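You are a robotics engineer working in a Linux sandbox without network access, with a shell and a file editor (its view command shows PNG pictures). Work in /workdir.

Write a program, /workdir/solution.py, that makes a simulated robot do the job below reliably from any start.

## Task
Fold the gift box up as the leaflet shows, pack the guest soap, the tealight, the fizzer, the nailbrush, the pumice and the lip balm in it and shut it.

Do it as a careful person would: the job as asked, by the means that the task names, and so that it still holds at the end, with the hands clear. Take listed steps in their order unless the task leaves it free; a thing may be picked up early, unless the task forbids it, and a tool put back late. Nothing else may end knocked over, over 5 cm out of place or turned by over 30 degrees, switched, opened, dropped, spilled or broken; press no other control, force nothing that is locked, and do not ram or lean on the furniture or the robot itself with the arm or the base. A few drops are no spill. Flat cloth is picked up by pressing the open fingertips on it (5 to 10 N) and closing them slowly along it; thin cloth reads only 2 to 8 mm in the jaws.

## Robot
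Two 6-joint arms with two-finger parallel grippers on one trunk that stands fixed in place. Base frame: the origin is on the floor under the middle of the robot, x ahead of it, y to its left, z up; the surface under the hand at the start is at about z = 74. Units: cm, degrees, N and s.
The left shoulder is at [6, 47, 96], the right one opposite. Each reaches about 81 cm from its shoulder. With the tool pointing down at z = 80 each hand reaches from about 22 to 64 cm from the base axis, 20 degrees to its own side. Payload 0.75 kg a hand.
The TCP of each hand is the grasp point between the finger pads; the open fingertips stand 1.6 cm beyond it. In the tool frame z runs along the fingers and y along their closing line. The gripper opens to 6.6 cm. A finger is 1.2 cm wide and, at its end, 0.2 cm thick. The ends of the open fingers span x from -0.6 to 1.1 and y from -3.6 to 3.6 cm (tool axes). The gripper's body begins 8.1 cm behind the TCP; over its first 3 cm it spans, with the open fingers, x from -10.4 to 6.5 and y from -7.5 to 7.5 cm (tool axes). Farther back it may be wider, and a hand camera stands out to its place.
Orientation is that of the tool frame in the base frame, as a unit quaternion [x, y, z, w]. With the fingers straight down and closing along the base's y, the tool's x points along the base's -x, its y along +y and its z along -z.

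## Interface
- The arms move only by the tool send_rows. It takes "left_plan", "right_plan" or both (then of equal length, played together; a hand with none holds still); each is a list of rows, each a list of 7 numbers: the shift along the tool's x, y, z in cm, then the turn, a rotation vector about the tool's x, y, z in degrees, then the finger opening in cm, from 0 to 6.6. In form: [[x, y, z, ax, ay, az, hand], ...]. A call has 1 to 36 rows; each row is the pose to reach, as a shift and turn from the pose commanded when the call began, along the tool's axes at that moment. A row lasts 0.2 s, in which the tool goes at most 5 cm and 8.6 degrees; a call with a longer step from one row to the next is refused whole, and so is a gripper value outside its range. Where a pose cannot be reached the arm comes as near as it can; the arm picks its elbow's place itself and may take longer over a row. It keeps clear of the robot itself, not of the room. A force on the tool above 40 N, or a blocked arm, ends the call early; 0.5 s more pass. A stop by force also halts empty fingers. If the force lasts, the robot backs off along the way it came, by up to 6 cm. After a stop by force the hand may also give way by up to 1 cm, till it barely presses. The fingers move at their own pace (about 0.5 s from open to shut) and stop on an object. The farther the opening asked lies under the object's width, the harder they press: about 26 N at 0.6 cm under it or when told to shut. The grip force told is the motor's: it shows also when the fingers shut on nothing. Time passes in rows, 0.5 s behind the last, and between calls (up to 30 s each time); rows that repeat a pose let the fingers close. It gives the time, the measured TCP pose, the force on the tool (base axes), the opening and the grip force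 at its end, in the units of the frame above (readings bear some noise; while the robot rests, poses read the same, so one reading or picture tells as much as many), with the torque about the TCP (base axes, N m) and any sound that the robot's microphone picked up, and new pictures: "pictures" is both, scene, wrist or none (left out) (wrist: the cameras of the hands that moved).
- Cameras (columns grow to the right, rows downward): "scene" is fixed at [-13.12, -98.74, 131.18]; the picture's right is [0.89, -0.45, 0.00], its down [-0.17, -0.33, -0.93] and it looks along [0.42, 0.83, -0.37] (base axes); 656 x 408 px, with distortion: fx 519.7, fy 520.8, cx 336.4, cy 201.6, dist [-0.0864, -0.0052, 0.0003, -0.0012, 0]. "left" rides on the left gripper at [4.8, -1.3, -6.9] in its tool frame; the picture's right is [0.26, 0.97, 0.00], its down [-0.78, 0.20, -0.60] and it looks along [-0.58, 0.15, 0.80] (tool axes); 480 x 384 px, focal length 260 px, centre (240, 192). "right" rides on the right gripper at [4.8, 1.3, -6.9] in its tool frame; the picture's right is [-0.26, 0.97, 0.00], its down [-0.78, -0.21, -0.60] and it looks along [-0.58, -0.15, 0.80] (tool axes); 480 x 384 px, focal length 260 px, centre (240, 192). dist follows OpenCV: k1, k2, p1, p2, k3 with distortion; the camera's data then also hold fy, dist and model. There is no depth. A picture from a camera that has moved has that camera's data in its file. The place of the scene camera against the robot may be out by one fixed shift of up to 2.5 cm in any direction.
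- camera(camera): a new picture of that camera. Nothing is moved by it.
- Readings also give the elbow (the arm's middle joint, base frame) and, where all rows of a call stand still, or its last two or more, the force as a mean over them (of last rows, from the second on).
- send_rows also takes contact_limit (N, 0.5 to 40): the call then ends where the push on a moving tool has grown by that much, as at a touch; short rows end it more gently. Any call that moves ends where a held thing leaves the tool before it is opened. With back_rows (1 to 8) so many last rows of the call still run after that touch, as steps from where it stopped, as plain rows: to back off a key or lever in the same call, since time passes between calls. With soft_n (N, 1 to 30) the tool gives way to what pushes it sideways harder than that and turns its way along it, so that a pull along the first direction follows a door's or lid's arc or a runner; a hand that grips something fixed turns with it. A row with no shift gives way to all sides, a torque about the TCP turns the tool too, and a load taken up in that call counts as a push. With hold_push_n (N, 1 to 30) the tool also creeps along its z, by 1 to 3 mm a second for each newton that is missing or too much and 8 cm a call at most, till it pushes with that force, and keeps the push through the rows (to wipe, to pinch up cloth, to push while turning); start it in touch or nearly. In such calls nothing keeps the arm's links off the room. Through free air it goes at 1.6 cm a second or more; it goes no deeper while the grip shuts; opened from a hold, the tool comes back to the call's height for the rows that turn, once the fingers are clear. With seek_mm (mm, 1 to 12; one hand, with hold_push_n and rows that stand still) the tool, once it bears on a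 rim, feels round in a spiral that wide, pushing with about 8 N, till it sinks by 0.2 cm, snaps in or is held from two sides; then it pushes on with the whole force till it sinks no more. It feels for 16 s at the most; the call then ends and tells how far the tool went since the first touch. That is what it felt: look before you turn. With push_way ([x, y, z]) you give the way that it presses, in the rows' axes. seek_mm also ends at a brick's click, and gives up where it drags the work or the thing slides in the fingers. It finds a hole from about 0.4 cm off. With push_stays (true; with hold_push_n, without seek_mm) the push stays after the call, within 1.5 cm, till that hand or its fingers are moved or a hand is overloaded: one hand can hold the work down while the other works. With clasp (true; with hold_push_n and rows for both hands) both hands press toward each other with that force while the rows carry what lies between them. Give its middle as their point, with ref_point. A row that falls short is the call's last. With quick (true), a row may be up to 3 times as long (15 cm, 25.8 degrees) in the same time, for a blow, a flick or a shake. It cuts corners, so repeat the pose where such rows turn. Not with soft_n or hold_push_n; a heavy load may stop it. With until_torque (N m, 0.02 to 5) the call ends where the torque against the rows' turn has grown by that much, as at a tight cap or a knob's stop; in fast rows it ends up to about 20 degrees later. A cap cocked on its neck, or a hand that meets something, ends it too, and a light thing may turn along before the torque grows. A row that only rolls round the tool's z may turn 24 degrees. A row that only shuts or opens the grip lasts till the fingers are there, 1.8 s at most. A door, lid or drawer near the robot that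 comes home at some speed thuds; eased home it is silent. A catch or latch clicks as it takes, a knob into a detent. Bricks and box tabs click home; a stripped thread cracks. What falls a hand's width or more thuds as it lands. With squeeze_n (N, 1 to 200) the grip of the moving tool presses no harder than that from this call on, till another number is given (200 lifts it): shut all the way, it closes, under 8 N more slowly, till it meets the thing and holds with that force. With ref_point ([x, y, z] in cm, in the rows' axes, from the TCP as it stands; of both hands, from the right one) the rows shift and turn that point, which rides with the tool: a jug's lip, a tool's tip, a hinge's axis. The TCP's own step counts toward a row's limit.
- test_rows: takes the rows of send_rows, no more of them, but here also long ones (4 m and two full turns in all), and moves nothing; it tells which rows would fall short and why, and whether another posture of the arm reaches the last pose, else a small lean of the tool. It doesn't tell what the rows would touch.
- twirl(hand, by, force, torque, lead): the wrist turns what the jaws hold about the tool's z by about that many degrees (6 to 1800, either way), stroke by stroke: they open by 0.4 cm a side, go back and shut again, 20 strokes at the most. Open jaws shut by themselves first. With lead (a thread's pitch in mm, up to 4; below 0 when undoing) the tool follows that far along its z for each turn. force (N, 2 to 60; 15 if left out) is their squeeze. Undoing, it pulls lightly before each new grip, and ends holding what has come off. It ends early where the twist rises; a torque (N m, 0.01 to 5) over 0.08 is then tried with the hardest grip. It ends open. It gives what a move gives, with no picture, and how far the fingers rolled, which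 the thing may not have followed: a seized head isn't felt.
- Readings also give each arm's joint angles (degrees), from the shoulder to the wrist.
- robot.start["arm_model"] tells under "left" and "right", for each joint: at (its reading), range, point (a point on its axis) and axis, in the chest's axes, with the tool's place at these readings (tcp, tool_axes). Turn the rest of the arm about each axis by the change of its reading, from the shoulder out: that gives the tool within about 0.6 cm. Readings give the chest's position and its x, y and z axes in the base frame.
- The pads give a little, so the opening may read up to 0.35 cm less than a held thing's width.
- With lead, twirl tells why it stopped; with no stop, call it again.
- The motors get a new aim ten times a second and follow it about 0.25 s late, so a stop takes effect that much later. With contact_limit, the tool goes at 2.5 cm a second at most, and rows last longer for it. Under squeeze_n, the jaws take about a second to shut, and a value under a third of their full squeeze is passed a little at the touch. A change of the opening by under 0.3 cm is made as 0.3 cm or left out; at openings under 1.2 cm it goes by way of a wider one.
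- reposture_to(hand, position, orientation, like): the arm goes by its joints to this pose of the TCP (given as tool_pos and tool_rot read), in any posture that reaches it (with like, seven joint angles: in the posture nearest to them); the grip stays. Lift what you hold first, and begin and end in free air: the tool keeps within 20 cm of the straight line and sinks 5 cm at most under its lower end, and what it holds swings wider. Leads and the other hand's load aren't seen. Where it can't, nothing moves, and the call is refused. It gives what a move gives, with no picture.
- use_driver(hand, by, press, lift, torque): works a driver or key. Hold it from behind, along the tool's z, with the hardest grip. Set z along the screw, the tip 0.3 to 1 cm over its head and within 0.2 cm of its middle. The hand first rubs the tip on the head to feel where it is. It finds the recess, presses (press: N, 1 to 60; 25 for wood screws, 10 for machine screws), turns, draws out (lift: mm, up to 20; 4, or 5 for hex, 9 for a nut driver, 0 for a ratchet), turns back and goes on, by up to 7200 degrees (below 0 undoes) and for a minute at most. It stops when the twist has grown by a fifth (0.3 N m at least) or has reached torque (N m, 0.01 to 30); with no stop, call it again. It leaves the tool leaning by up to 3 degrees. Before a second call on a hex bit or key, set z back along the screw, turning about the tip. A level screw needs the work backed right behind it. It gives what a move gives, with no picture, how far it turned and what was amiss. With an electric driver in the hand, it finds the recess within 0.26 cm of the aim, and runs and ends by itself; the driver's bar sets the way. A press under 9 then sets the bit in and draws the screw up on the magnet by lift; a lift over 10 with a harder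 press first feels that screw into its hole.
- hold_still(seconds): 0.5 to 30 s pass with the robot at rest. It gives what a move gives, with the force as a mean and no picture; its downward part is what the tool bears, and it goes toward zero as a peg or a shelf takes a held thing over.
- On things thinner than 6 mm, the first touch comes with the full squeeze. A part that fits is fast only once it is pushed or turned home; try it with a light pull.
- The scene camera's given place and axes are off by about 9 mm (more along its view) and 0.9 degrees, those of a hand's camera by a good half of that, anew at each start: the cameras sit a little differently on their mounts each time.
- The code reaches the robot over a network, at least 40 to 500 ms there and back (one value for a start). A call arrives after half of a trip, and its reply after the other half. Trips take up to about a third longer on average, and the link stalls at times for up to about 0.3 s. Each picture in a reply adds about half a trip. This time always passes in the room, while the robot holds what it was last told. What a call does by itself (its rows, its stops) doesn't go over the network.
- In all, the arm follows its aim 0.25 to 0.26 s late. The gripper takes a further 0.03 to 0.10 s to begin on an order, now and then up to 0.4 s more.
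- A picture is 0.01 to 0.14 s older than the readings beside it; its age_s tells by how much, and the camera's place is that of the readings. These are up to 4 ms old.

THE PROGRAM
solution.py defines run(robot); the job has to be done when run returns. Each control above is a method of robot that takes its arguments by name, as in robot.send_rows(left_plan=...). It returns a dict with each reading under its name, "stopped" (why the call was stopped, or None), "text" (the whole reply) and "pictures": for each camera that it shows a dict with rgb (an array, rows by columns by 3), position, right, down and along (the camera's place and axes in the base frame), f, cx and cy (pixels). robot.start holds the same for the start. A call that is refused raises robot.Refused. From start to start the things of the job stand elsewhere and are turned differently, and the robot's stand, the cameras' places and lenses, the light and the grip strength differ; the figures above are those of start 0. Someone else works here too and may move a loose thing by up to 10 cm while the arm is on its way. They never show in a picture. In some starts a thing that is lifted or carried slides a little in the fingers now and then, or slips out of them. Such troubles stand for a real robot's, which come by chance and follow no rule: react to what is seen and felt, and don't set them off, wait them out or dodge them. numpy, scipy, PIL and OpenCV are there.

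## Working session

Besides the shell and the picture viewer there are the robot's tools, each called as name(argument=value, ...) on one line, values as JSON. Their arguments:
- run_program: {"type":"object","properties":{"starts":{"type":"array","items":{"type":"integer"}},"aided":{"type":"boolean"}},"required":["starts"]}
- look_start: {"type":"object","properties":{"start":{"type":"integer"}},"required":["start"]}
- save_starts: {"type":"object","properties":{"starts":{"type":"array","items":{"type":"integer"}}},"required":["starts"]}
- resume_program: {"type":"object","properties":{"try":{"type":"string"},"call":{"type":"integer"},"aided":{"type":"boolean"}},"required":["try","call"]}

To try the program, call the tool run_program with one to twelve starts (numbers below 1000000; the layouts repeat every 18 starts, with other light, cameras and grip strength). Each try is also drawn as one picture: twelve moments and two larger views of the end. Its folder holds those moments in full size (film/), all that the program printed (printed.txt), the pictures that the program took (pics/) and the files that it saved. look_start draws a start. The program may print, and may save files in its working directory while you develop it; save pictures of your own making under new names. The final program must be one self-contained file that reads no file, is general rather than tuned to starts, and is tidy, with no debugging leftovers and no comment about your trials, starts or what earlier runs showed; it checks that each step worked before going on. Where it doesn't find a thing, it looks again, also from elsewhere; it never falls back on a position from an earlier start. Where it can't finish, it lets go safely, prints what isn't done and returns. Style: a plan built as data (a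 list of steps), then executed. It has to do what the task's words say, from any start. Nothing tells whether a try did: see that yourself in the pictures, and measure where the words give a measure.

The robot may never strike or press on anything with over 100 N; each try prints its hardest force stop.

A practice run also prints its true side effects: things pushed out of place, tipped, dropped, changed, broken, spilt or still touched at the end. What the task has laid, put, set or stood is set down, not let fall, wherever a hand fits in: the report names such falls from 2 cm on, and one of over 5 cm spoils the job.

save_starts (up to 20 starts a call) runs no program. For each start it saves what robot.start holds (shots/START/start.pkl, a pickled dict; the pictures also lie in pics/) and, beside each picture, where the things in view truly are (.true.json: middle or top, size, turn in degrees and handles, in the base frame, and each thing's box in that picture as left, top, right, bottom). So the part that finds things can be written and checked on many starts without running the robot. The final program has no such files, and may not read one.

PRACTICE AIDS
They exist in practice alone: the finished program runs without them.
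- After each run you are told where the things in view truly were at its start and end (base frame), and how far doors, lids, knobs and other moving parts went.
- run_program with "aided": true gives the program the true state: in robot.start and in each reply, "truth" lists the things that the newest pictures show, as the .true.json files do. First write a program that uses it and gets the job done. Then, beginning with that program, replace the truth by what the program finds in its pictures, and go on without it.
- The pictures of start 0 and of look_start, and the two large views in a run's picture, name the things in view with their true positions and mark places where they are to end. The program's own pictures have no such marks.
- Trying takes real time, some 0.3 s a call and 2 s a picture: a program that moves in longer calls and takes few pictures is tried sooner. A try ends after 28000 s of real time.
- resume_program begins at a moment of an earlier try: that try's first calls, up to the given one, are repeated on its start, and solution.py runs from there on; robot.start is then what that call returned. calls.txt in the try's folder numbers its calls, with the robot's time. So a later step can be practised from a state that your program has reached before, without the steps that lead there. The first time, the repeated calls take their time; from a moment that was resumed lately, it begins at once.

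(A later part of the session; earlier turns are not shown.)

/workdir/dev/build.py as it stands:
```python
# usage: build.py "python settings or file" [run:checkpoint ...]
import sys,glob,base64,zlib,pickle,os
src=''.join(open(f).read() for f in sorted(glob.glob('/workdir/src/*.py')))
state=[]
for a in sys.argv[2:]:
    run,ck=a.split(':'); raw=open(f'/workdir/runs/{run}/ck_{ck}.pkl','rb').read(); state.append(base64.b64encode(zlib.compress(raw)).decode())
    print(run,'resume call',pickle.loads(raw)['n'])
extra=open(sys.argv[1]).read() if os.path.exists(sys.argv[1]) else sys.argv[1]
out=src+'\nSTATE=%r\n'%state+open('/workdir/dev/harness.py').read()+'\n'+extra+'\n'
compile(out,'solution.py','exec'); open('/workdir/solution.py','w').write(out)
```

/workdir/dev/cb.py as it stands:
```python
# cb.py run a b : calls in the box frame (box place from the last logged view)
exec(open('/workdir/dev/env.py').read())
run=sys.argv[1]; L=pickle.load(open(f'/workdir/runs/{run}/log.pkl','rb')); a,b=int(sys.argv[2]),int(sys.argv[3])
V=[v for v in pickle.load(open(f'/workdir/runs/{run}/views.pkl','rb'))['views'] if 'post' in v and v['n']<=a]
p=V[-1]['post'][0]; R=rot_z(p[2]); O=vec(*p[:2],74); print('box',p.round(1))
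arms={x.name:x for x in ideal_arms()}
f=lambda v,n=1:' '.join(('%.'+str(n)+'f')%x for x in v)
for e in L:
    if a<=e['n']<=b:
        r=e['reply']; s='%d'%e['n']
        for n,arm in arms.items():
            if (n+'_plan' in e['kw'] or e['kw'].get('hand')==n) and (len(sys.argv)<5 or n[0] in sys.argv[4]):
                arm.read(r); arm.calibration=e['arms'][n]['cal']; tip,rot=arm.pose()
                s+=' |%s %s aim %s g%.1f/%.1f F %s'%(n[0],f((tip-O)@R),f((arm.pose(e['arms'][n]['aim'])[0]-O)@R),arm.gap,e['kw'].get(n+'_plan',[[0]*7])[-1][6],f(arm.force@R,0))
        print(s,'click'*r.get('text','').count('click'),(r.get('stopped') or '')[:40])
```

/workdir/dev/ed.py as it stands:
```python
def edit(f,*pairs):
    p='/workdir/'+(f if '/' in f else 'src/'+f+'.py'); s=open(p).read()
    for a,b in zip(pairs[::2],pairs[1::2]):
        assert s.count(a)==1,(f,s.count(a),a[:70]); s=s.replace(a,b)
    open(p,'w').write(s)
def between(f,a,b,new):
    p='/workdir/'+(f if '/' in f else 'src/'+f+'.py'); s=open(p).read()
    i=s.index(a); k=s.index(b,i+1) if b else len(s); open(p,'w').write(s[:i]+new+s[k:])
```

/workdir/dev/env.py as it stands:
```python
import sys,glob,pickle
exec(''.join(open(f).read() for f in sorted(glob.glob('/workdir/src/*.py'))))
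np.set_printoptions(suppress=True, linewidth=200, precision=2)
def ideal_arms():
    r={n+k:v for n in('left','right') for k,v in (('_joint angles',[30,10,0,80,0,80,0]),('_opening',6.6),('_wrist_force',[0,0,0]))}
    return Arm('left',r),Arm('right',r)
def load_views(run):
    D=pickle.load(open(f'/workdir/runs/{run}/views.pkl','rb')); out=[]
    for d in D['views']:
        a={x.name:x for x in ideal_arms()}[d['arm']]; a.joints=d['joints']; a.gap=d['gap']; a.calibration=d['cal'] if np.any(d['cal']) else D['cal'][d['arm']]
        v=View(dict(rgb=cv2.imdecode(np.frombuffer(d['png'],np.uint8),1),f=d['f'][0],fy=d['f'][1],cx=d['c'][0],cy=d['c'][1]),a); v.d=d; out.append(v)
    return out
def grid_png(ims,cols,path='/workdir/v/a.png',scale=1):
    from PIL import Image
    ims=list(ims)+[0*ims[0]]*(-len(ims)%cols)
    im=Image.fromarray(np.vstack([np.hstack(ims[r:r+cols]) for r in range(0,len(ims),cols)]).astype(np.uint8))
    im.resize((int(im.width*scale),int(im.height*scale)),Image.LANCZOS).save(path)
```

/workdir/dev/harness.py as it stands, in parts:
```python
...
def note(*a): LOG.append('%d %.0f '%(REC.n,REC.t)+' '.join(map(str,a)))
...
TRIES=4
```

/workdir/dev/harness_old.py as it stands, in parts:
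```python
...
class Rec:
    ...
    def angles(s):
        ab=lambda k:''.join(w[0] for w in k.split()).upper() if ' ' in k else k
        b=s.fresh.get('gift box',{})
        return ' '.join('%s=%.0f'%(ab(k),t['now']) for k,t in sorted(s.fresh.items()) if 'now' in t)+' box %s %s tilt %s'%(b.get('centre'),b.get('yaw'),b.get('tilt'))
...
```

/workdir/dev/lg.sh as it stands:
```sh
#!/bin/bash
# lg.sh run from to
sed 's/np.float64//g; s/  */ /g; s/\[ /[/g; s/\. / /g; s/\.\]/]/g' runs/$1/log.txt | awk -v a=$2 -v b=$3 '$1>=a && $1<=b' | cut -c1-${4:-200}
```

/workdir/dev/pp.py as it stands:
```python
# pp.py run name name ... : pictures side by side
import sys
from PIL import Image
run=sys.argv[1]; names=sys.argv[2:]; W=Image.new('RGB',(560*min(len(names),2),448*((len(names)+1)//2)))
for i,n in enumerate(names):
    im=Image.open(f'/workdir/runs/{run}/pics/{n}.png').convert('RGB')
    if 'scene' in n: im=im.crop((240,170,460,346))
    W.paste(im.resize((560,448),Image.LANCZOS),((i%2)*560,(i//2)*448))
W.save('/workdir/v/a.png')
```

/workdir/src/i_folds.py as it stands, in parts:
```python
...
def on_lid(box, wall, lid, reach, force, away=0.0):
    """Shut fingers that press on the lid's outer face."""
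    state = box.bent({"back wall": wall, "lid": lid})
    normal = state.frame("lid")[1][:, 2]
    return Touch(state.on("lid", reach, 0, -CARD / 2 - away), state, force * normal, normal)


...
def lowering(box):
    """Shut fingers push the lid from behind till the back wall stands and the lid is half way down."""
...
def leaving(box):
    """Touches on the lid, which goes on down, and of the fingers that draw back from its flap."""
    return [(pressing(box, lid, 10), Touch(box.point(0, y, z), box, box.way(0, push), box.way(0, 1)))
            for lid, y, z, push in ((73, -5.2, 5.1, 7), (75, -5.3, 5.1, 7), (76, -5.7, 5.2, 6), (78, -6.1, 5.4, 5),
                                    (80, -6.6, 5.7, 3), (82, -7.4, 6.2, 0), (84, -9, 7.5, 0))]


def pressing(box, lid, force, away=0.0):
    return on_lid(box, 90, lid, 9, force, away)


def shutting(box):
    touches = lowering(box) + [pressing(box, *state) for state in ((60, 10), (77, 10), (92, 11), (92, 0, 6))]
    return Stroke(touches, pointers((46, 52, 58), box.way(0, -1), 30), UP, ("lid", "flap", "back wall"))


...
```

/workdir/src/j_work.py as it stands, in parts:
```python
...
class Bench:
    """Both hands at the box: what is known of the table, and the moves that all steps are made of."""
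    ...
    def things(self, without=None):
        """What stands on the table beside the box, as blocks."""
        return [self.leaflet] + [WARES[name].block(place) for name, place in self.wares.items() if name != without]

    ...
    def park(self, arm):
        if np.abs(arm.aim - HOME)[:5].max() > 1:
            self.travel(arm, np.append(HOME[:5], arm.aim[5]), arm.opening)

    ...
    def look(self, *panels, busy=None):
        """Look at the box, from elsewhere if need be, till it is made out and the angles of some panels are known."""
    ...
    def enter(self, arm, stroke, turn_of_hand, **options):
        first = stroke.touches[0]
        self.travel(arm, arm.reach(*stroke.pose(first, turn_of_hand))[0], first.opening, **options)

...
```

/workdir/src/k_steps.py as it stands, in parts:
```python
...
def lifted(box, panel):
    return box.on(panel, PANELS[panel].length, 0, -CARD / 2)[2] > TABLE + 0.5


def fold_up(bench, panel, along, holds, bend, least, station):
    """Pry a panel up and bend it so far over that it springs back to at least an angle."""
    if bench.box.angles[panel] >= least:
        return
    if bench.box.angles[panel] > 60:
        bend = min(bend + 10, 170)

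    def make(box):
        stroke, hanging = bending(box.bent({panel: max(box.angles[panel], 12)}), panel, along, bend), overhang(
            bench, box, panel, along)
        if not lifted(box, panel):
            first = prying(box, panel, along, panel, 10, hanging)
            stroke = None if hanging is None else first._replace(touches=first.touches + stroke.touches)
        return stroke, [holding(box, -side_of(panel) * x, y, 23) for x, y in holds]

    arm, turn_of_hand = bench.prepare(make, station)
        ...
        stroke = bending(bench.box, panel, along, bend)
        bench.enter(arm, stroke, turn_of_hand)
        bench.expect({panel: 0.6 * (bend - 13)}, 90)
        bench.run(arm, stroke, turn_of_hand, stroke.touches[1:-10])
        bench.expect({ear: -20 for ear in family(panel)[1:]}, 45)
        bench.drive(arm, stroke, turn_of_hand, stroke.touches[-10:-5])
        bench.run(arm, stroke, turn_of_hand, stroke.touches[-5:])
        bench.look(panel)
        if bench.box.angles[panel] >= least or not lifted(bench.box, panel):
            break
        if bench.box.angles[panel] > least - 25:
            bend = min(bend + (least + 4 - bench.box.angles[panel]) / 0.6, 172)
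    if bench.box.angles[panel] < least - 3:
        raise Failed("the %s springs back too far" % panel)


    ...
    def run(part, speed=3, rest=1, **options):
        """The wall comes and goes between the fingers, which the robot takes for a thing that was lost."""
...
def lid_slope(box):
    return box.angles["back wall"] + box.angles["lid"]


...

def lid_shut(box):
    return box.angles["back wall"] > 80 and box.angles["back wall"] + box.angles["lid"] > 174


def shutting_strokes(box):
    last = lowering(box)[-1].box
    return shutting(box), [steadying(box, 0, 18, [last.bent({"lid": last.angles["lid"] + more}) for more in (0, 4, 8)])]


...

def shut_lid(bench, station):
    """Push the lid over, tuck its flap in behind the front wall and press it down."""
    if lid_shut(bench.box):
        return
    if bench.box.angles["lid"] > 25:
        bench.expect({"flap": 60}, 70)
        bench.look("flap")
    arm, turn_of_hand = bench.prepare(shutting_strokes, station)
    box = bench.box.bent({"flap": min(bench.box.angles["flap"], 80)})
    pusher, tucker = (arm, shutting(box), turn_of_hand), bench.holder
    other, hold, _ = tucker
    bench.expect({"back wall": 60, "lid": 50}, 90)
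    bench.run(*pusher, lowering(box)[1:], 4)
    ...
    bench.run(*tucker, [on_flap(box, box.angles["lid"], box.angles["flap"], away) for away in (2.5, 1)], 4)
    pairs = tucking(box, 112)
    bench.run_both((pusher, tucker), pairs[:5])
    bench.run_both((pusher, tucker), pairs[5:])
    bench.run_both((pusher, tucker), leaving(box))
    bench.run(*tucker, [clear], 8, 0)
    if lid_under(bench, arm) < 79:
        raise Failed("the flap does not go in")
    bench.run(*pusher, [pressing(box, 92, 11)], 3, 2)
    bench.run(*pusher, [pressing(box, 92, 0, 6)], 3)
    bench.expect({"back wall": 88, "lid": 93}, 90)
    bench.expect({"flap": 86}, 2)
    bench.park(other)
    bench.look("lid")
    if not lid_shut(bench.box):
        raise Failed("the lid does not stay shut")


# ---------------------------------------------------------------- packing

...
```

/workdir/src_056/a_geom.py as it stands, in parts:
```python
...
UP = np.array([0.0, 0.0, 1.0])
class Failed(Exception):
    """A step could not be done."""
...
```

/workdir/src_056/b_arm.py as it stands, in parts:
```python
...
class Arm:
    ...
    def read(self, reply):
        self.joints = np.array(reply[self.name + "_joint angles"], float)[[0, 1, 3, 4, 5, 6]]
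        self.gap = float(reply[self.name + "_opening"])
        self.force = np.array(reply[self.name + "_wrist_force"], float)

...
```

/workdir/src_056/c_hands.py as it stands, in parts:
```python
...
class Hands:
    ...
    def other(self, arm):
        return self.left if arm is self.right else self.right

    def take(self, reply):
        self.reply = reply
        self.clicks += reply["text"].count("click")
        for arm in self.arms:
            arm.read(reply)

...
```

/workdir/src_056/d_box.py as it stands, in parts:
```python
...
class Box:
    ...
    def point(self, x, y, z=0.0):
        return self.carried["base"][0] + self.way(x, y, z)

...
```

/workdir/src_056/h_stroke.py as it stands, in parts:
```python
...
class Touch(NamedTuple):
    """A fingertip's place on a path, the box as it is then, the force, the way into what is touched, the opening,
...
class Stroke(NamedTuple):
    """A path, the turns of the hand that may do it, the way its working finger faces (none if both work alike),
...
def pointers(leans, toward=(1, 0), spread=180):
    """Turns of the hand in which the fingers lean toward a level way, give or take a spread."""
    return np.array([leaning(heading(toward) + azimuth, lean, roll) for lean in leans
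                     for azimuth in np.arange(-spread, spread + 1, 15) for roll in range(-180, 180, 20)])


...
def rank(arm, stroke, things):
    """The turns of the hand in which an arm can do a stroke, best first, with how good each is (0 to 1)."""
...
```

```bash
cd /workdir && for r in 20 28; do grep -n "spy" runs/056_start$r/log.txt | tail -22 | sed 's/  */ /g' | grep -E "lid=|LF=|BW=|LW=" | cut -c1-170; grep -A1 "== step 17" runs/056_start$r/log.txt | tail -1 | cut -c1-120;  grep "heard" runs/056_start$r/log.txt | tail -2; done
```

```text
287:495 1214 spy BW=31 FW=91 LFE=91 LS=90 box [ 37.2 -7.3 -179.6] l [ 0.1 -7. 5.6] F[ 7. -9. 24.] r [-4.4 23.1 34.6] F[-5. -3. 3.]
291:497 1226 spy BW=76 LBE=89 lid=39 box [ 37.2 -7.3 -179.6] l [ 0.2 -7. 5.6] F[ 3. -8. 24.] r [ 0.3 6.6 10.1] F[6. 5. 5.]
292:498 1229 spy BW=91 LBE=100 lid=53 LF=66 box [ 37.9 -6.9 -177.6] l [ 0.1 -7. 5.6] F[ 0. -7. 24.] r [0.6 3.4 8. ] F[17. 23. 20.]
293:499 1232 spy FW=89 LBE=93 lid=54 LF=60 box [ 38. -5.7 -177.6] l [ 0.5 -9. 8.7] F[-8. 10. -5.] r [0.7 3.6 8. ] F[3. 4. 5.]
294:500 1234 spy lid=51 LF=93 RBE=93 box [ 38.1 -5.5 -177.6] l [ 0.4 -6.1 8.8] F[ 8. -14. 1.] r [0.7 3.7 8.2] F[3. 7. 8.]
295:501 1235 spy lid=53 LF=101 box [ 38.1 -5.5 -177.6] l [ 0.3 -5.9 8.2] F[ 7. -12. 1.] r [0.7 3.6 8.1] F[ 5. 11. 14.]
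297:502 1237 spy lid=52 LF=118 RBE=92 box [ 37.9 -5.2 -176.6] l [ 0.4 -4.7 8.1] F[ 6. -14. 1.] r [0.6 3.6 8.2] F[ 2. 8. 11.]
299:503 1238 spy BW=90 LF=133 RBE=90 box [ 37.6 -4.9 -176.6] l [ 0.5 -3.7 8.3] F[ 7. -17. 3.] r [0.6 3.7 8.2] F[ 3. 7. 10.]
301:504 1240 spy BW=89 lid=53 LF=134 box [ 37.7 -4.9 -176.6] l [ 0.5 -3.4 8.4] F[ 9. -23. 5.] r [0.6 3.9 8.2] F[ 1. 11. 10.]
303:505 1242 spy BW=87 lid=57 LF=132 RBE=89 box [ 37.8 -4.9 -176.6] l [ 0.4 -3.6 7.9] F[ -2. -12. 7.] r [0.6 3.9 8. ] F[ 5. 16. 17.]
305:506 1243 spy BW=83 lid=67 LF=126 box [ 37.9 -4.9 -177.6] l [ 0.5 -4.1 6.7] F[ -0. -16. 6.] r [0.6 4. 7.6] F[ 7. 20. 19.]
307:507 1245 spy BW=84 LBE=89 lid=69 LF=124 box [ 38.1 -5. -177.6] l [ 0.4 -4.4 6.2] F[ -1. -18. 7.] r [0.6 3.8 7.5] F[ 7. 18. 22.]
309:508 1246 spy lid=71 LF=121 box [ 38.2 -5.1 -178.6] l [ 0.4 -4.6 5.7] F[ -0. -20. 6.] r [0.6 3.7 7.3] F[ 7. 19. 23.]
313:510 1250 spy BW=90 LLW=95 lid=85 LF=94 box [ 37.1 -4.8 -179.6] l [-0.2 -8.1 8.8] F[-8. 9. -5.] r [0.7 2.9 5.9] F[-2. 0. 5.]
314:511 1252 spy BW=89 lid=94 LF=86 box [ 37.1 -4.8 -179.6] l [-0.2 -8.1 8.7] F[-8. 8. -5.] r [0.3 3.4 5.3] F[4. 0. 7.]
315:512 1254 spy lid=93 LF=87 box [ 37.1 -4.8 -179.6] l [-0.2 -8.1 8.8] F[-7. 8. -4.] r [0.2 3.3 5.3] F[ 4. -0. 26.]
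316:513 1257 spy BW=88 lid=94 LF=86 box [ 37.1 -4.8 -179.6] l [-0.2 -8.2 8.9] F[-7. 8. -5.] r [-0.1 3.5 11.2] F[-0. 0. -6.]
492 1206 spy  box [  37.2   -7.3 -179.6] l [ -3.6 -38.9  34.3] F[-1.  1.  2.] r [-4.5 23.  34.7] F[-8. -4.  3.]
258 626 !!  ['heard: click, click']
195:363 935 spy BW=87 lid=17 box [ 36.8 -7.5 -180.2] l [-0.2 -7.3 5.5] F[ 5. -6. 22.] r [ 0.1 6.8 10.2] F[7. 7. 2.]
196:364 938 spy BW=91 FW=90 LBE=104 lid=54 LF=64 box [ 37. -7.3 -179.2] l [-0.3 -7.3 5.5] F[ 4. -8. 23.] r [0. 3.4 8.1] F[12. 21. 17.]
197:365 940 spy FW=89 LBE=99 lid=55 LF=59 RBE=99 box [ 37.1 -5.9 -177.2] l [-0.1 -9.2 8.8] F[-8. 9. -6.] r [0.3 3.5 8. ] F[3. 5. 5.]
198:366 943 spy lid=51 LF=91 RBE=98 box [ 37.1 -5.8 -178.2] l [-0.2 -6.3 9.2] F[ 7. -12. 1.] r [0.2 3.6 8.2] F[3. 6. 9.]
199:367 944 spy lid=52 LF=102 box [ 37.1 -5.6 -178.2] l [-0.2 -5.8 8.6] F[ 7. -13. 2.] r [0.1 3.7 8.2] F[ 2. 8. 13.]
201:368 946 spy lid=51 LF=117 box [ 36.9 -5.3 -176.2] l [-0.2 -4.7 8.4] F[ 6. -13. 1.] r [0.3 3.7 8.1] F[ 5. 9. 10.]
203:369 948 spy LF=134 RBE=95 box [ 36.4 -5. -174.2] l [-0.3 -3.5 8.4] F[ 7. -13. 2.] r [0.1 3.7 8.2] F[4. 7. 9.]
205:370 949 spy BW=90 LF=135 box [ 36.5 -5. -174.2] l [-0.2 -3.2 8.6] F[ 9. -23. 5.] r [0.2 3.8 8.3] F[ 3. 12. 11.]
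207:371 951 spy BW=86 LBE=91 lid=59 LF=131 RBE=89 box [ 36.5 -5. -174.2] l [-0.2 -3.5 7.7] F[ -0. -12. 6.] r [0.1 3.9 8. ] F[ 9. 17. 18.]
209:372 952 spy BW=83 LBE=90 lid=66 LF=126 box [ 36.6 -5. -174.2] l [-0.3 -4. 6.8] F[ -0. -13. 7.] r [0.2 3.9 7.7] F[10. 18. 20.]
211:373 954 spy BW=84 LBE=89 lid=70 LF=124 box [ 36.7 -5. -174.2] l [-0.2 -4.2 6.3] F[ -0. -19. 9.] r [0.2 3.9 7.5] F[ 9. 20. 23.]
213:374 956 spy BW=85 LLW=90 lid=75 LF=120 RLW=88 box [ 36.9 -5.1 -175.2] l [-0.2 -4.4 5.6] F[ -1. -19. 7.] r [0.2 3.9 7.3] F[ 7. 19. 24.]
217:376 960 spy BW=91 lid=84 LF=95 box [ 36.9 -5.1 -175.2] l [-0.7 -8.5 8.7] F[-9. 9. -6.] r [1.2 2.5 6. ] F[-2. 1. 6.]
218:377 961 spy BW=88 lid=95 LF=84 box [ 36.9 -5.1 -175.2] l [-0.7 -8.6 8.7] F[-9. 8. -5.] r [0.4 3.3 5.4] F[3. 2. 9.]
358 916 spy  box [  36.7   -7.4 -180.2] l [ -4.2 -39.5  34.5] F[-0.  0.  0.] r [-4.  23.4 34.2] F[-8. -4.  4.]
157 400 !!  ['heard: click, click']
```

View /workdir/runs/059_start18/film/11_1176s.png

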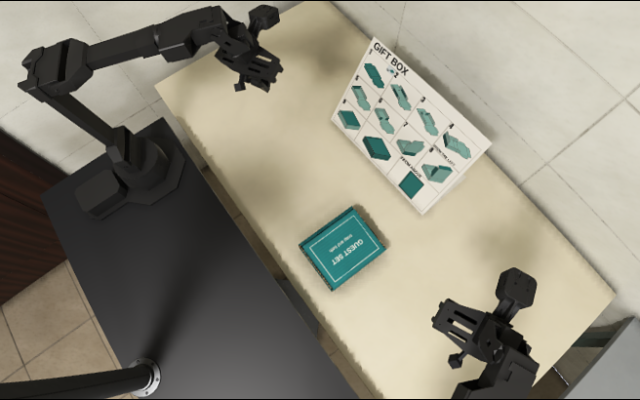

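```bash
cd /workdir && cat > /tmp/x1.py <<'EOF'
SPY=(); TRIES=1; STEPS=1
import sys
_expect=Bench.expect
def expect(b,angles,doubt):
    global SPY
    if angles=={"back wall": 88, "lid": 93}:
        L=sys._getframe(1).f_locals; pusher,box=L['pusher'],L['box']
        def go(touches,spy,**k):
            global SPY
            SPY=(17,) if spy else (); b.run(*pusher,touches,3,**k)
        go([on_lid(box,90,92,9,0,5)],1)
        for reach,force,hold in ((9,4,0),(4.5,18,0),(12,8,0),(9,10,12)):
            note('try',reach,force,hold)
            go([on_lid(box,90,92,reach,0,3),on_lid(box,90,92,reach,force)],1,rest=2)
            if hold: b.hands.take(b.hands.robot.hold_still(seconds=hold))
            go([on_lid(box,90,92,reach,0,4)],1,rest=3)
        b.hands.take(b.hands.robot.hold_still(seconds=10)); go([on_lid(box,90,92,9,0,6)],1); SPY=()
    _expect(b,angles,doubt)
Bench.expect=expect
EOF
python dev/build.py /tmp/x1.py 056_start18:17
```

```text
056_start18 resume call 401
```

resume_program(try="056_start18", call=401, aided=true)

```text
start 18: the program ran to its end; ended at 1231 s after 31 calls; force stops 0; side effects: none; picture: runs/060_start18/film.png
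truly, at the start (base frame, cm): gift box middle [42.5, 11.0, 74.1], turned 179.0 degrees; guest soap middle [32.1, 39.8, 74.9], turned -34.0 degrees; gift box inside top [42.5, 10.8, 74.3], turned 179.0 degrees; tealight middle [49.9, 47.4, 74.8], turned -75.0 degrees; fizzer middle [41.1, 34.4, 74.9], turned 77.0 degrees; nailbrush middle [54.8, -31.2, 74.9], turned 130.0 degrees; pumice middle [64.9, -18.9, 74.9], turned -116.0 degrees; lip balm middle [36.8, -27.7, 74.9], turned 26.0 degrees; gift box right lid wing middle [31.8, -8.2, 74.1], turned to 0.0 degrees (shut 90.0, open 0.0); gift box right back ear middle [30.9, 1.5, 74.1], turned to 0.0 degrees (shut 90.0, open 0.0); gift box right front ear middle [31.2, 21.2, 74.1], turned to -0.0 degrees (shut 90.0, open 0.0); gift box inner wall middle [42.7, 26.1, 74.1], turned to 0.0 degrees (shut 90.0, open 0.0); gift box wall top middle [42.7, 23.5, 74.1], turned to -0.0 degrees (shut 90.0, open 0.0); gift box lid middle [42.3, -8.0, 74.1], turned to 0.0 degrees (shut 90.0, open 0.0); gift box front wall middle [42.7, 20.8, 74.1], turned to -0.0 degrees (shut 90.0, open 0.0); gift box back wall middle [42.4, 1.2, 74.1], turned to -0.0 degrees (shut 90.0, open 0.0)
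truly, at the end (base frame, cm): gift box middle [37.4, 1.3, 74.1], turned -179.0 degrees; guest soap middle [42.2, 1.4, 75.2], turned 92.0 degrees; gift box inside top [37.4, 1.1, 74.3], turned -179.0 degrees; tealight middle [31.9, 5.8, 75.1], turned -104.0 degrees; fizzer middle [36.3, 5.8, 75.2], turned 17.0 degrees; nailbrush middle [37.4, 1.1, 75.2], turned -89.0 degrees; pumice middle [32.6, 1.4, 75.2], turned -89.0 degrees; lip balm middle [41.9, 5.9, 75.2], turned -32.0 degrees; gift box lid flap middle [37.5, -2.1, 90.8], turned to 69.1 degrees (shut 90.0, open 0.0); gift box lid middle [37.6, -6.5, 84.4], turned to 58.2 degrees (shut 90.0, open 0.0); gift box left lid wing middle [46.1, -4.6, 84.0], turned to 95.4 degrees (shut 90.0, open 0.0); gift box right lid wing middle [28.8, -4.9, 84.0], turned to 88.7 degrees (shut 90.0, open 0.0); gift box wall top middle [37.3, 8.4, 78.9], turned to 83.0 degrees (shut 90.0, open 0.0); gift box front wall middle [37.3, 8.7, 76.5], turned to 89.4 degrees (shut 90.0, open 0.0); gift box inner wall middle [37.3, 8.0, 76.6], turned to 96.1 degrees (shut 90.0, open 0.0); gift box back wall middle [37.6, -7.6, 76.0], turned to 52.8 degrees (shut 90.0, open 0.0)
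truly, parts that move: gift box right lid wing turns from 90 (shut) to 0 (open) degrees: 0 at the start, 0 to 89.4 on the way, 88.7 at the end; gift box right back ear turns from 90 (shut) to 0 (open) degrees: 0 at the start, 0 to 90 on the way, 90 at the end; gift box right front ear turns from 90 (shut) to 0 (open) degrees: -0 at the start, -0 to -0 on the way, -0 at the end; gift box inner wall turns from 90 (shut) to 0 (open) degrees: 0 at the start, 0 to 96.3 on the way, 96.1 at the end; gift box wall top turns from 90 (shut) to 0 (open) degrees: -0 at the start, -0 to 83 on the way, 83 at the end; gift box lid turns from 90 (shut) to 0 (open) degrees: 0 at the start, 0 to 95.2 on the way, 58.2 at the end; gift box front wall turns from 90 (shut) to 0 (open) degrees: -0 at the start, -0 to 90.5 on the way, 89.4 at the end; gift box back wall turns from 90 (shut) to 0 (open) degrees: -0 at the start, -0 to 90.7 on the way, 52.8 at the end
431 shut the lid: the lid does not stay shut.
reached step 17, call 432, t 1231, real 622
```

```bash
cd /workdir; R=$(ls runs | tail -1); dev/lg.sh $R 414 440 190 | sed 's/box \[.*\] r /r /'
```

```text
418 1164 spy BW=87 FW=89 LLW=96 lid=88 LF=90 RLW=89 r [0.2 -1 10 ] F[0 1 4]
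418 1164 try 9 4 0
419 1168 spy BW=90 lid=93 r [0.5 -0.7 5.1] F[7 6 12]
420 1171 spy BW=88 lid=95 LF=85 r [0.6 -0.5 8.6] F[1 1 -6]
420 1171 try 4.5 18 0
421 1176 spy BW=91 LBE=93 lid=92 r [0.8 4 5.2] F[12 12 30]
422 1180 spy BW=87 LBE=90 lid=89 r [0.8 2.8 8.7] F[2 1 -8]
422 1180 try 12 8 0
423 1186 spy BW=91 lid=92 r [0.9 4 5.2] F[6 8 19]
424 1189 spy BW=87 lid=90 r [0.9 2.8 8.6] F[-4 -3 -7]
424 1189 try 9 10 12
425 1193 spy BW=91 LLW=95 lid=92 r [0.8 4 5.2] F[7 9 22]
427 1210 spy BW=87 lid=89 r [0.8 2.7 8.7] F[0 1 -6]
429 1222 spy BW=86 LBE=89 lid=79 r [0.9 1.8 10.8] F[-1 -0 -8]
431 1228 glance r* #2 [(0.6)] IW=88~4 BW=89~3 lid=22~3 err [-0.1 -2.2 0.1] | BW=53 LS=91 lid=58 LF=69 BAD BW 89/53 lid 22/58 flap 86/69
431 1228 ## Trying to shut the lid: the lid does not stay shut.
```

```bash
cd /workdir && python dev/cb.py 060_start18 414 430; dev/lg.sh 060_start18 418 429 190 | grep spy | cut -c1-120; grep -n "lid\b" runs/060_start18/calls.txt | head -3; tail -22 runs/060_start18/calls.txt | cut -c1-160
```

```text
box [ 37.1  -3.2 180.9]
414 |l 0.0 -9.4 7.5 aim -0.0 -9.4 7.5 g0.0/0.0 F -8 8 -4 |r 0.1 -1.4 5.1 aim 0.7 -1.1 4.7 g0.0/0.0 F 3 3 7  
415 |l 0.1 -11.0 8.7 aim -0.0 -11.0 8.8 g0.0/0.0 F -7 7 -4  
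416 |r -0.1 -1.8 5.0 aim 0.5 -0.9 3.2 g0.0/0.0 F 7 6 19  
417 |r -0.0 -1.8 10.9 aim 0.0 -1.8 10.9 g0.0/0.0 F -1 1 -6  
418 |r -0.2 -1.8 10.0 aim 0.0 -1.8 9.9 g0.0/0.0 F 0 1 4  
419 |r 0.1 -1.6 5.1 aim 0.2 -1.3 4.3 g0.0/0.0 F 7 6 12  
420 |r 0.1 -1.4 8.6 aim -0.0 -1.7 8.9 g0.0/0.0 F 1 1 -6  
421 |r 0.3 3.0 5.2 aim 0.8 3.9 2.6 g0.0/0.0 F 12 12 30  
422 |r 0.0 2.8 8.7 aim -0.0 2.8 9.1 g0.0/0.0 F 2 1 -8  
423 |r -0.0 -4.6 5.2 aim 0.3 -4.1 3.4 g0.0/0.0 F 7 8 19  
424 |r 0.1 -4.8 8.6 aim 0.0 -4.7 8.8 g0.0/0.0 F -4 -3 -7  
425 |r -0.0 -1.6 5.2 aim 0.4 -1.0 3.4 g0.0/0.0 F 7 9 22  
426  
427 |r 0.2 -1.6 8.7 aim -0.0 -1.7 8.9 g0.0/0.0 F 0 1 -6  
428  
429 |r 0.2 -1.9 10.8 aim 0.0 -1.8 10.9 g0.0/0.0 F -1 -0 -8  
430 |l -4.3 -33.9 34.4 aim -4.3 -33.8 34.4 g0.0/0.0 F 2 0 -5  
418 1164 spy BW=87 FW=89 LLW=96 lid=88 LF=90 RLW=89 box [37.4 -2.3 -179.7] l [0.6 -10.3 8.7] F[-6 5 -4] r [0.2 -1 10 ] F
419 1168 spy BW=90 lid=93 box [37.4 -2.3 -179.7] l [0.6 -10.3 8.8] F[-5 5 -3] r [0.5 -0.7 5.1] F[7 6 12]
420 1171 spy BW=88 lid=95 LF=85 box [37.4 -2.3 -179.7] l [0.7 -10.3 8.7] F[-4 5 -3] r [0.6 -0.5 8.6] F[1 1 -6]
421 1176 spy BW=91 LBE=93 lid=92 box [37.5 -2.2 -179.7] l [0.7 -10.3 8.8] F[-4 4 -2] r [0.8 4 5.2] F[12 12 30]
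422 1180 spy BW=87 LBE=90 lid=89 box [37.8 -3.2 -179.7] l [1 -11.3 8.9] F[-3 4 -2] r [0.8 2.8 8.7] F[2 1 -8]
423 1186 spy BW=91 lid=92 box [37.8 5.5 180.3] l [1 -2.5 9 ] F[-2 3 -2] r [0.9 4 5.2] F[6 8 19]
424 1189 spy BW=87 lid=90 box [37.7 4.4 180.3] l [1 -3.7 8.9] F[-3 2 -2] r [0.9 2.8 8.6] F[-4 -3 -7]
425 1193 spy BW=91 LLW=95 lid=92 box [37.8 2.4 180.3] l [1 -5.7 8.9] F[-3 3 -2] r [0.8 4 5.2] F[7 9 22]
427 1210 spy BW=87 lid=89 box [37.6 1.2 -179.7] l [0.7 -6.9 9.2] F[0 1 -0] r [0.8 2.7 8.7] F[0 1 -6]
429 1222 spy BW=86 LBE=89 lid=79 box [37.6 0.5 -178.7] l [0.5 -7.6 9.2] F[-0 0 -1] r [0.9 1.8 10.8] F[-1 -0 -8]
411 1144.1 s send_rows
412 1148.3 s send_rows
413 1150.6 s send_rows
414 1156.0 s send_rows
415 1157.2 s send_rows
416 1158.9 s send_rows
417 1162.7 s send_rows
418 1164.0 s send_rows
419 1167.7 s send_rows
420 1170.8 s send_rows
421 1175.8 s send_rows
422 1179.9 s send_rows
423 1185.5 s send_rows
424 1189.1 s send_rows
425 1193.3 s send_rows
426 1206.2 s hold_still
427 1209.7 s send_rows
428 1220.7 s hold_still
429 1222.4 s send_rows
430 1225.2 s send_rows
431 1228.0 s send_rows
432 1231.3 s send_rows
```

View /workdir/runs/060_start18/film.png

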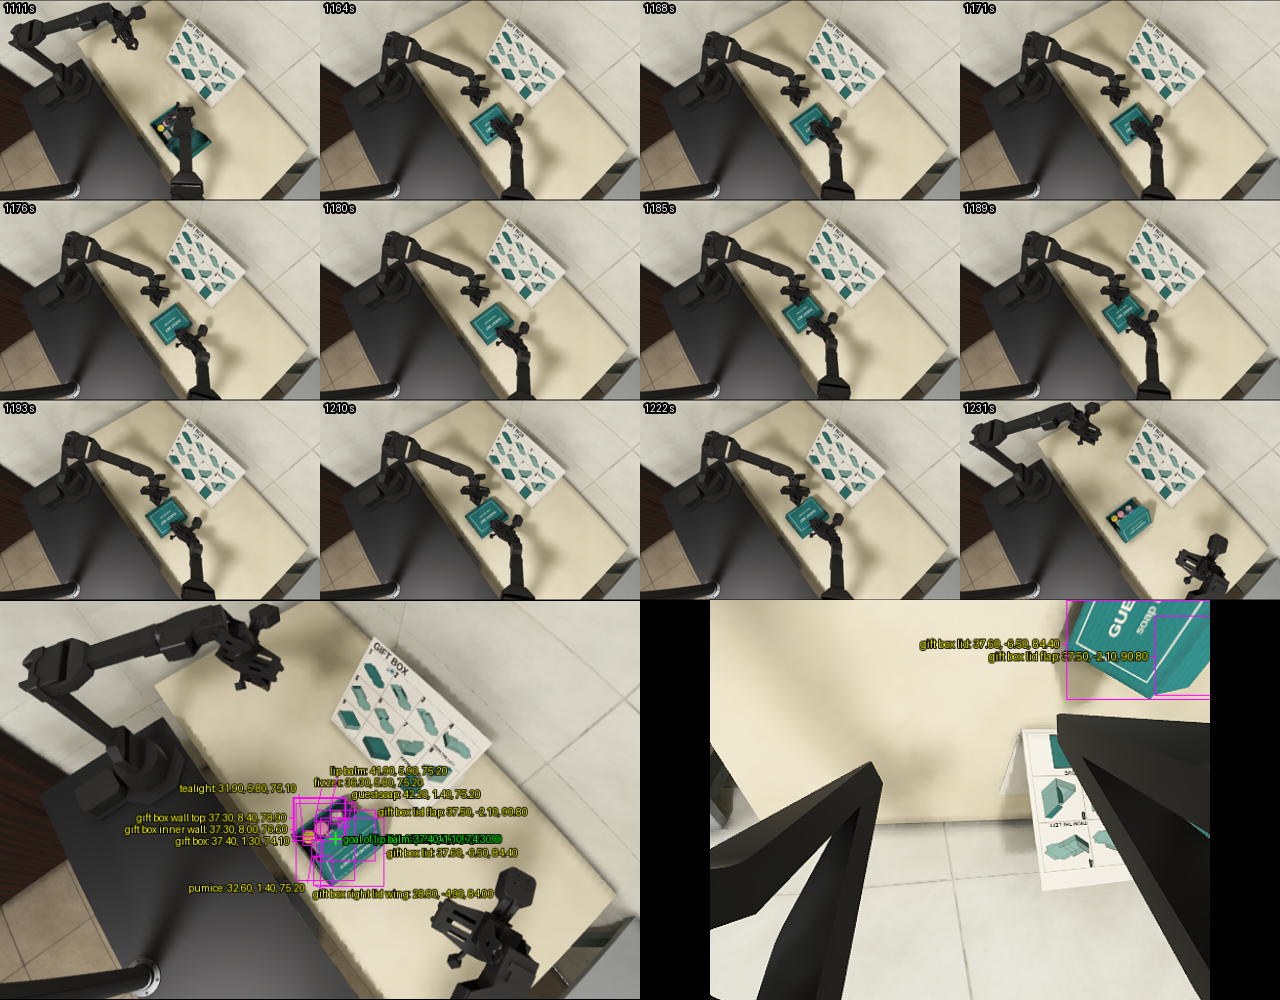

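```bash
cd /workdir && ls runs/060_start18/pics | grep png | tr '\n' ' '; echo; ls runs/060_start18/film
```

```text
458_right.png 460_left.png 463_right.png 475_right.png 475_scene.png 476_right.png 476_scene.png 477_right.png 477_scene.png 478_right.png 478_scene.png 479_right.png 479_scene.png 480_right.png 480_scene.png 481_right.png 481_scene.png 482_right.png 482_scene.png 484_right.png 484_scene.png 486_right.png 486_scene.png 488_right.png 
00_1111s.png
01_1164s.png
02_1168s.png
03_1171s.png
04_1176s.png
05_1180s.png
06_1185s.png
07_1189s.png
08_1193s.png
09_1210s.png
10_1222s.png
11_1231s.png
```

```bash
cd /workdir && sed -i 's/im=im.crop((240,170,460,346))/im=im.crop((230,200,430,360))/' dev/pp.py && python dev/pp.py 060_start18 477_right 479_right 477_scene 479_scene
```

```text
(no output)
```

View /workdir/v/a.png

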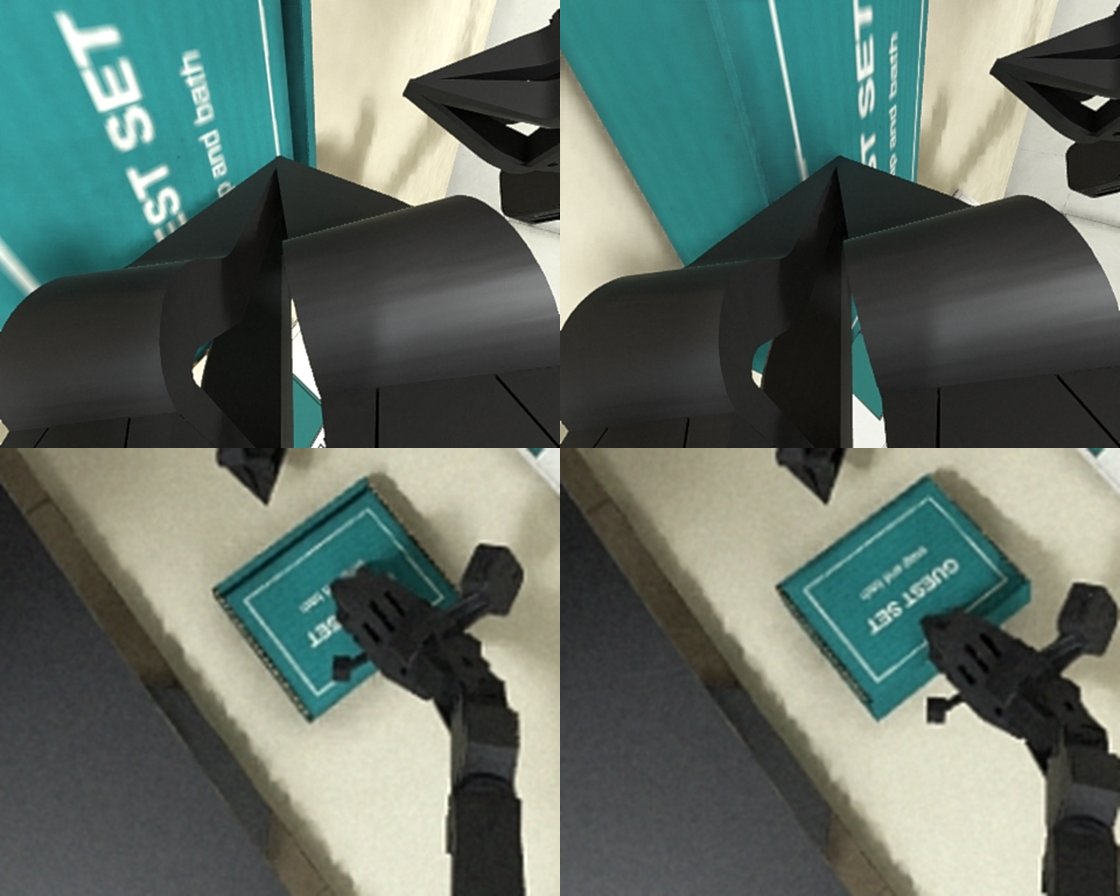

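```bash
cd /workdir && cat > /tmp/e5.py <<'EOF'
exec(open('/workdir/dev/ed.py').read())
edit('i_folds','(pressing(box, lid, 10), Touch(box.point(0, y, z)','(pressing(box, lid, 8.5), Touch(box.point(0, y, z)',
'''def shutting(box):
    touches = lowering(box) + [pressing(box, *state) for state in ((60, 10), (77, 10), (92, 11), (92, 0, 6))]
''','''def patting(box):
    """Shut fingers press the lid home, lightly, so that their tips do not catch in the card."""
    touches = [pressing(box, 93, force, away) for force, away in ((0, 6), (0, 2.5), (3.5, 0), (0, 1), (0, 6))]
    return Stroke(touches, pointers((38, 46, 54)), UP, ("lid", "flap", "back wall"))


def shutting(box):
    touches = lowering(box) + [pressing(box, 60, 8), pressing(box, 77, 8)] + patting(box).touches[2:]
''')
edit('k_steps','''def lid_shut(box):
    return box.angles["back wall"] > 80 and box.angles["back wall"] + box.angles["lid"] > 174


''','',
'''def shut_lid(bench, station):
    """Push the lid over, tuck its flap in behind the front wall and press it down."""
    if lid_shut(bench.box):
        return
''','''def tuck_flap(bench, station):
    """Push the lid over and lead its flap in behind the front wall."""
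''',
'''        if bench.box.angles[panel] >= least or not lifted(bench.box, panel):
            break
''','''        if bench.box.angles[panel] >= least:
            break
        if bench.box.angles[panel] < 20:
            bench.expect({panel: 0}, 2)
            raise Failed("the finger did not get under the %s" % panel)
''')
between('k_steps','    bench.run(*pusher, [pressing(box, 92, 11)], 3, 2)','# ---------------------------------------------------------------- packing','''    pat_lid(bench, *pusher)


def pat_lid(bench, arm, stroke, turn_of_hand):
    """Press the lid home, lift the hand off and see how the lid stays."""
    touches = patting(bench.box).touches
    bench.run(arm, stroke, turn_of_hand, touches[2:3], 3, 2)
    bench.run(arm, stroke, turn_of_hand, touches[3:], 3)
    bench.expect({"back wall": 88, "lid": 93}, 90)
    bench.expect({"flap": 86}, 2)
    bench.park(bench.hands.other(arm))
    bench.look("lid")


def shut_lid(bench, station):
    """Tuck the lid's flap in, and press the lid till it lies level."""
    if lid_slope(bench.box) < TUCKED:
        tuck_flap(bench, station)
    for _ in range(2):
        if TUCKED <= lid_slope(bench.box) < LEVEL:
            stroke = patting(bench.box)
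            arm, (turns, _) = max(((arm, rank(arm, stroke, bench.things())) for arm in bench.hands.arms),
                                  key=lambda option: option[1][1].max(initial=0))
            if not len(turns):
                raise Failed("no hand reaches the lid")
            bench.enter(arm, stroke, turns[0])
            pat_lid(bench, arm, stroke, turns[0])
    if lid_slope(bench.box) < LEVEL:
        raise Failed("the lid does not stay shut")


''')
edit('k_steps','def shutting_strokes(box):','TUCKED, LEVEL = 166, 178\n\n\ndef shutting_strokes(box):')
EOF
python /tmp/e5.py; ALL=1 python dev/dry.py 4 17 | cut -c1-330; rm -rf src_061; cp -r src src_061; python dev/build.py "SPY=(17,); TRIES=4"
```

```text
4 (49,-5,186) e36 |rs ->(43,0,186) 0.34|ls ->(43,-5,160) 0.37|lfe ->(43,0,180) 0.46|rfe 0.68|roll 0.80 0.44|lbe 0.45|rbe 0.63|lw ->(43,5,170) 0.50|f 0.37|rw ->(43,15,180) 0.38|rw ->(43,2,180) 0.67 0.70|gs fetch-30 0.90 0.33|t fetch0 0.48 0.79|f 0.75|n 0.75|p 0.67|lb 0.57|shut 0.64  T900 P85 cpu36
17 (41,0,38) e23 |ls 0.54|rs 0.48|rfe ->(40,-5,10) 0.49|lfe 0.62|roll 0.71 0.54|rbe 0.59|lbe ->(42,-8,10) 0.50|rw 0.51|f 0.52|lw ->(40,-12,350) 0.33|lw ->(40,-5,0) 0.51 0.71|gs 0.56|t 0.64|f 0.72|n 0.94|p 0.57|lb 0.78|shut 0.66  T816 P79 cpu20
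```

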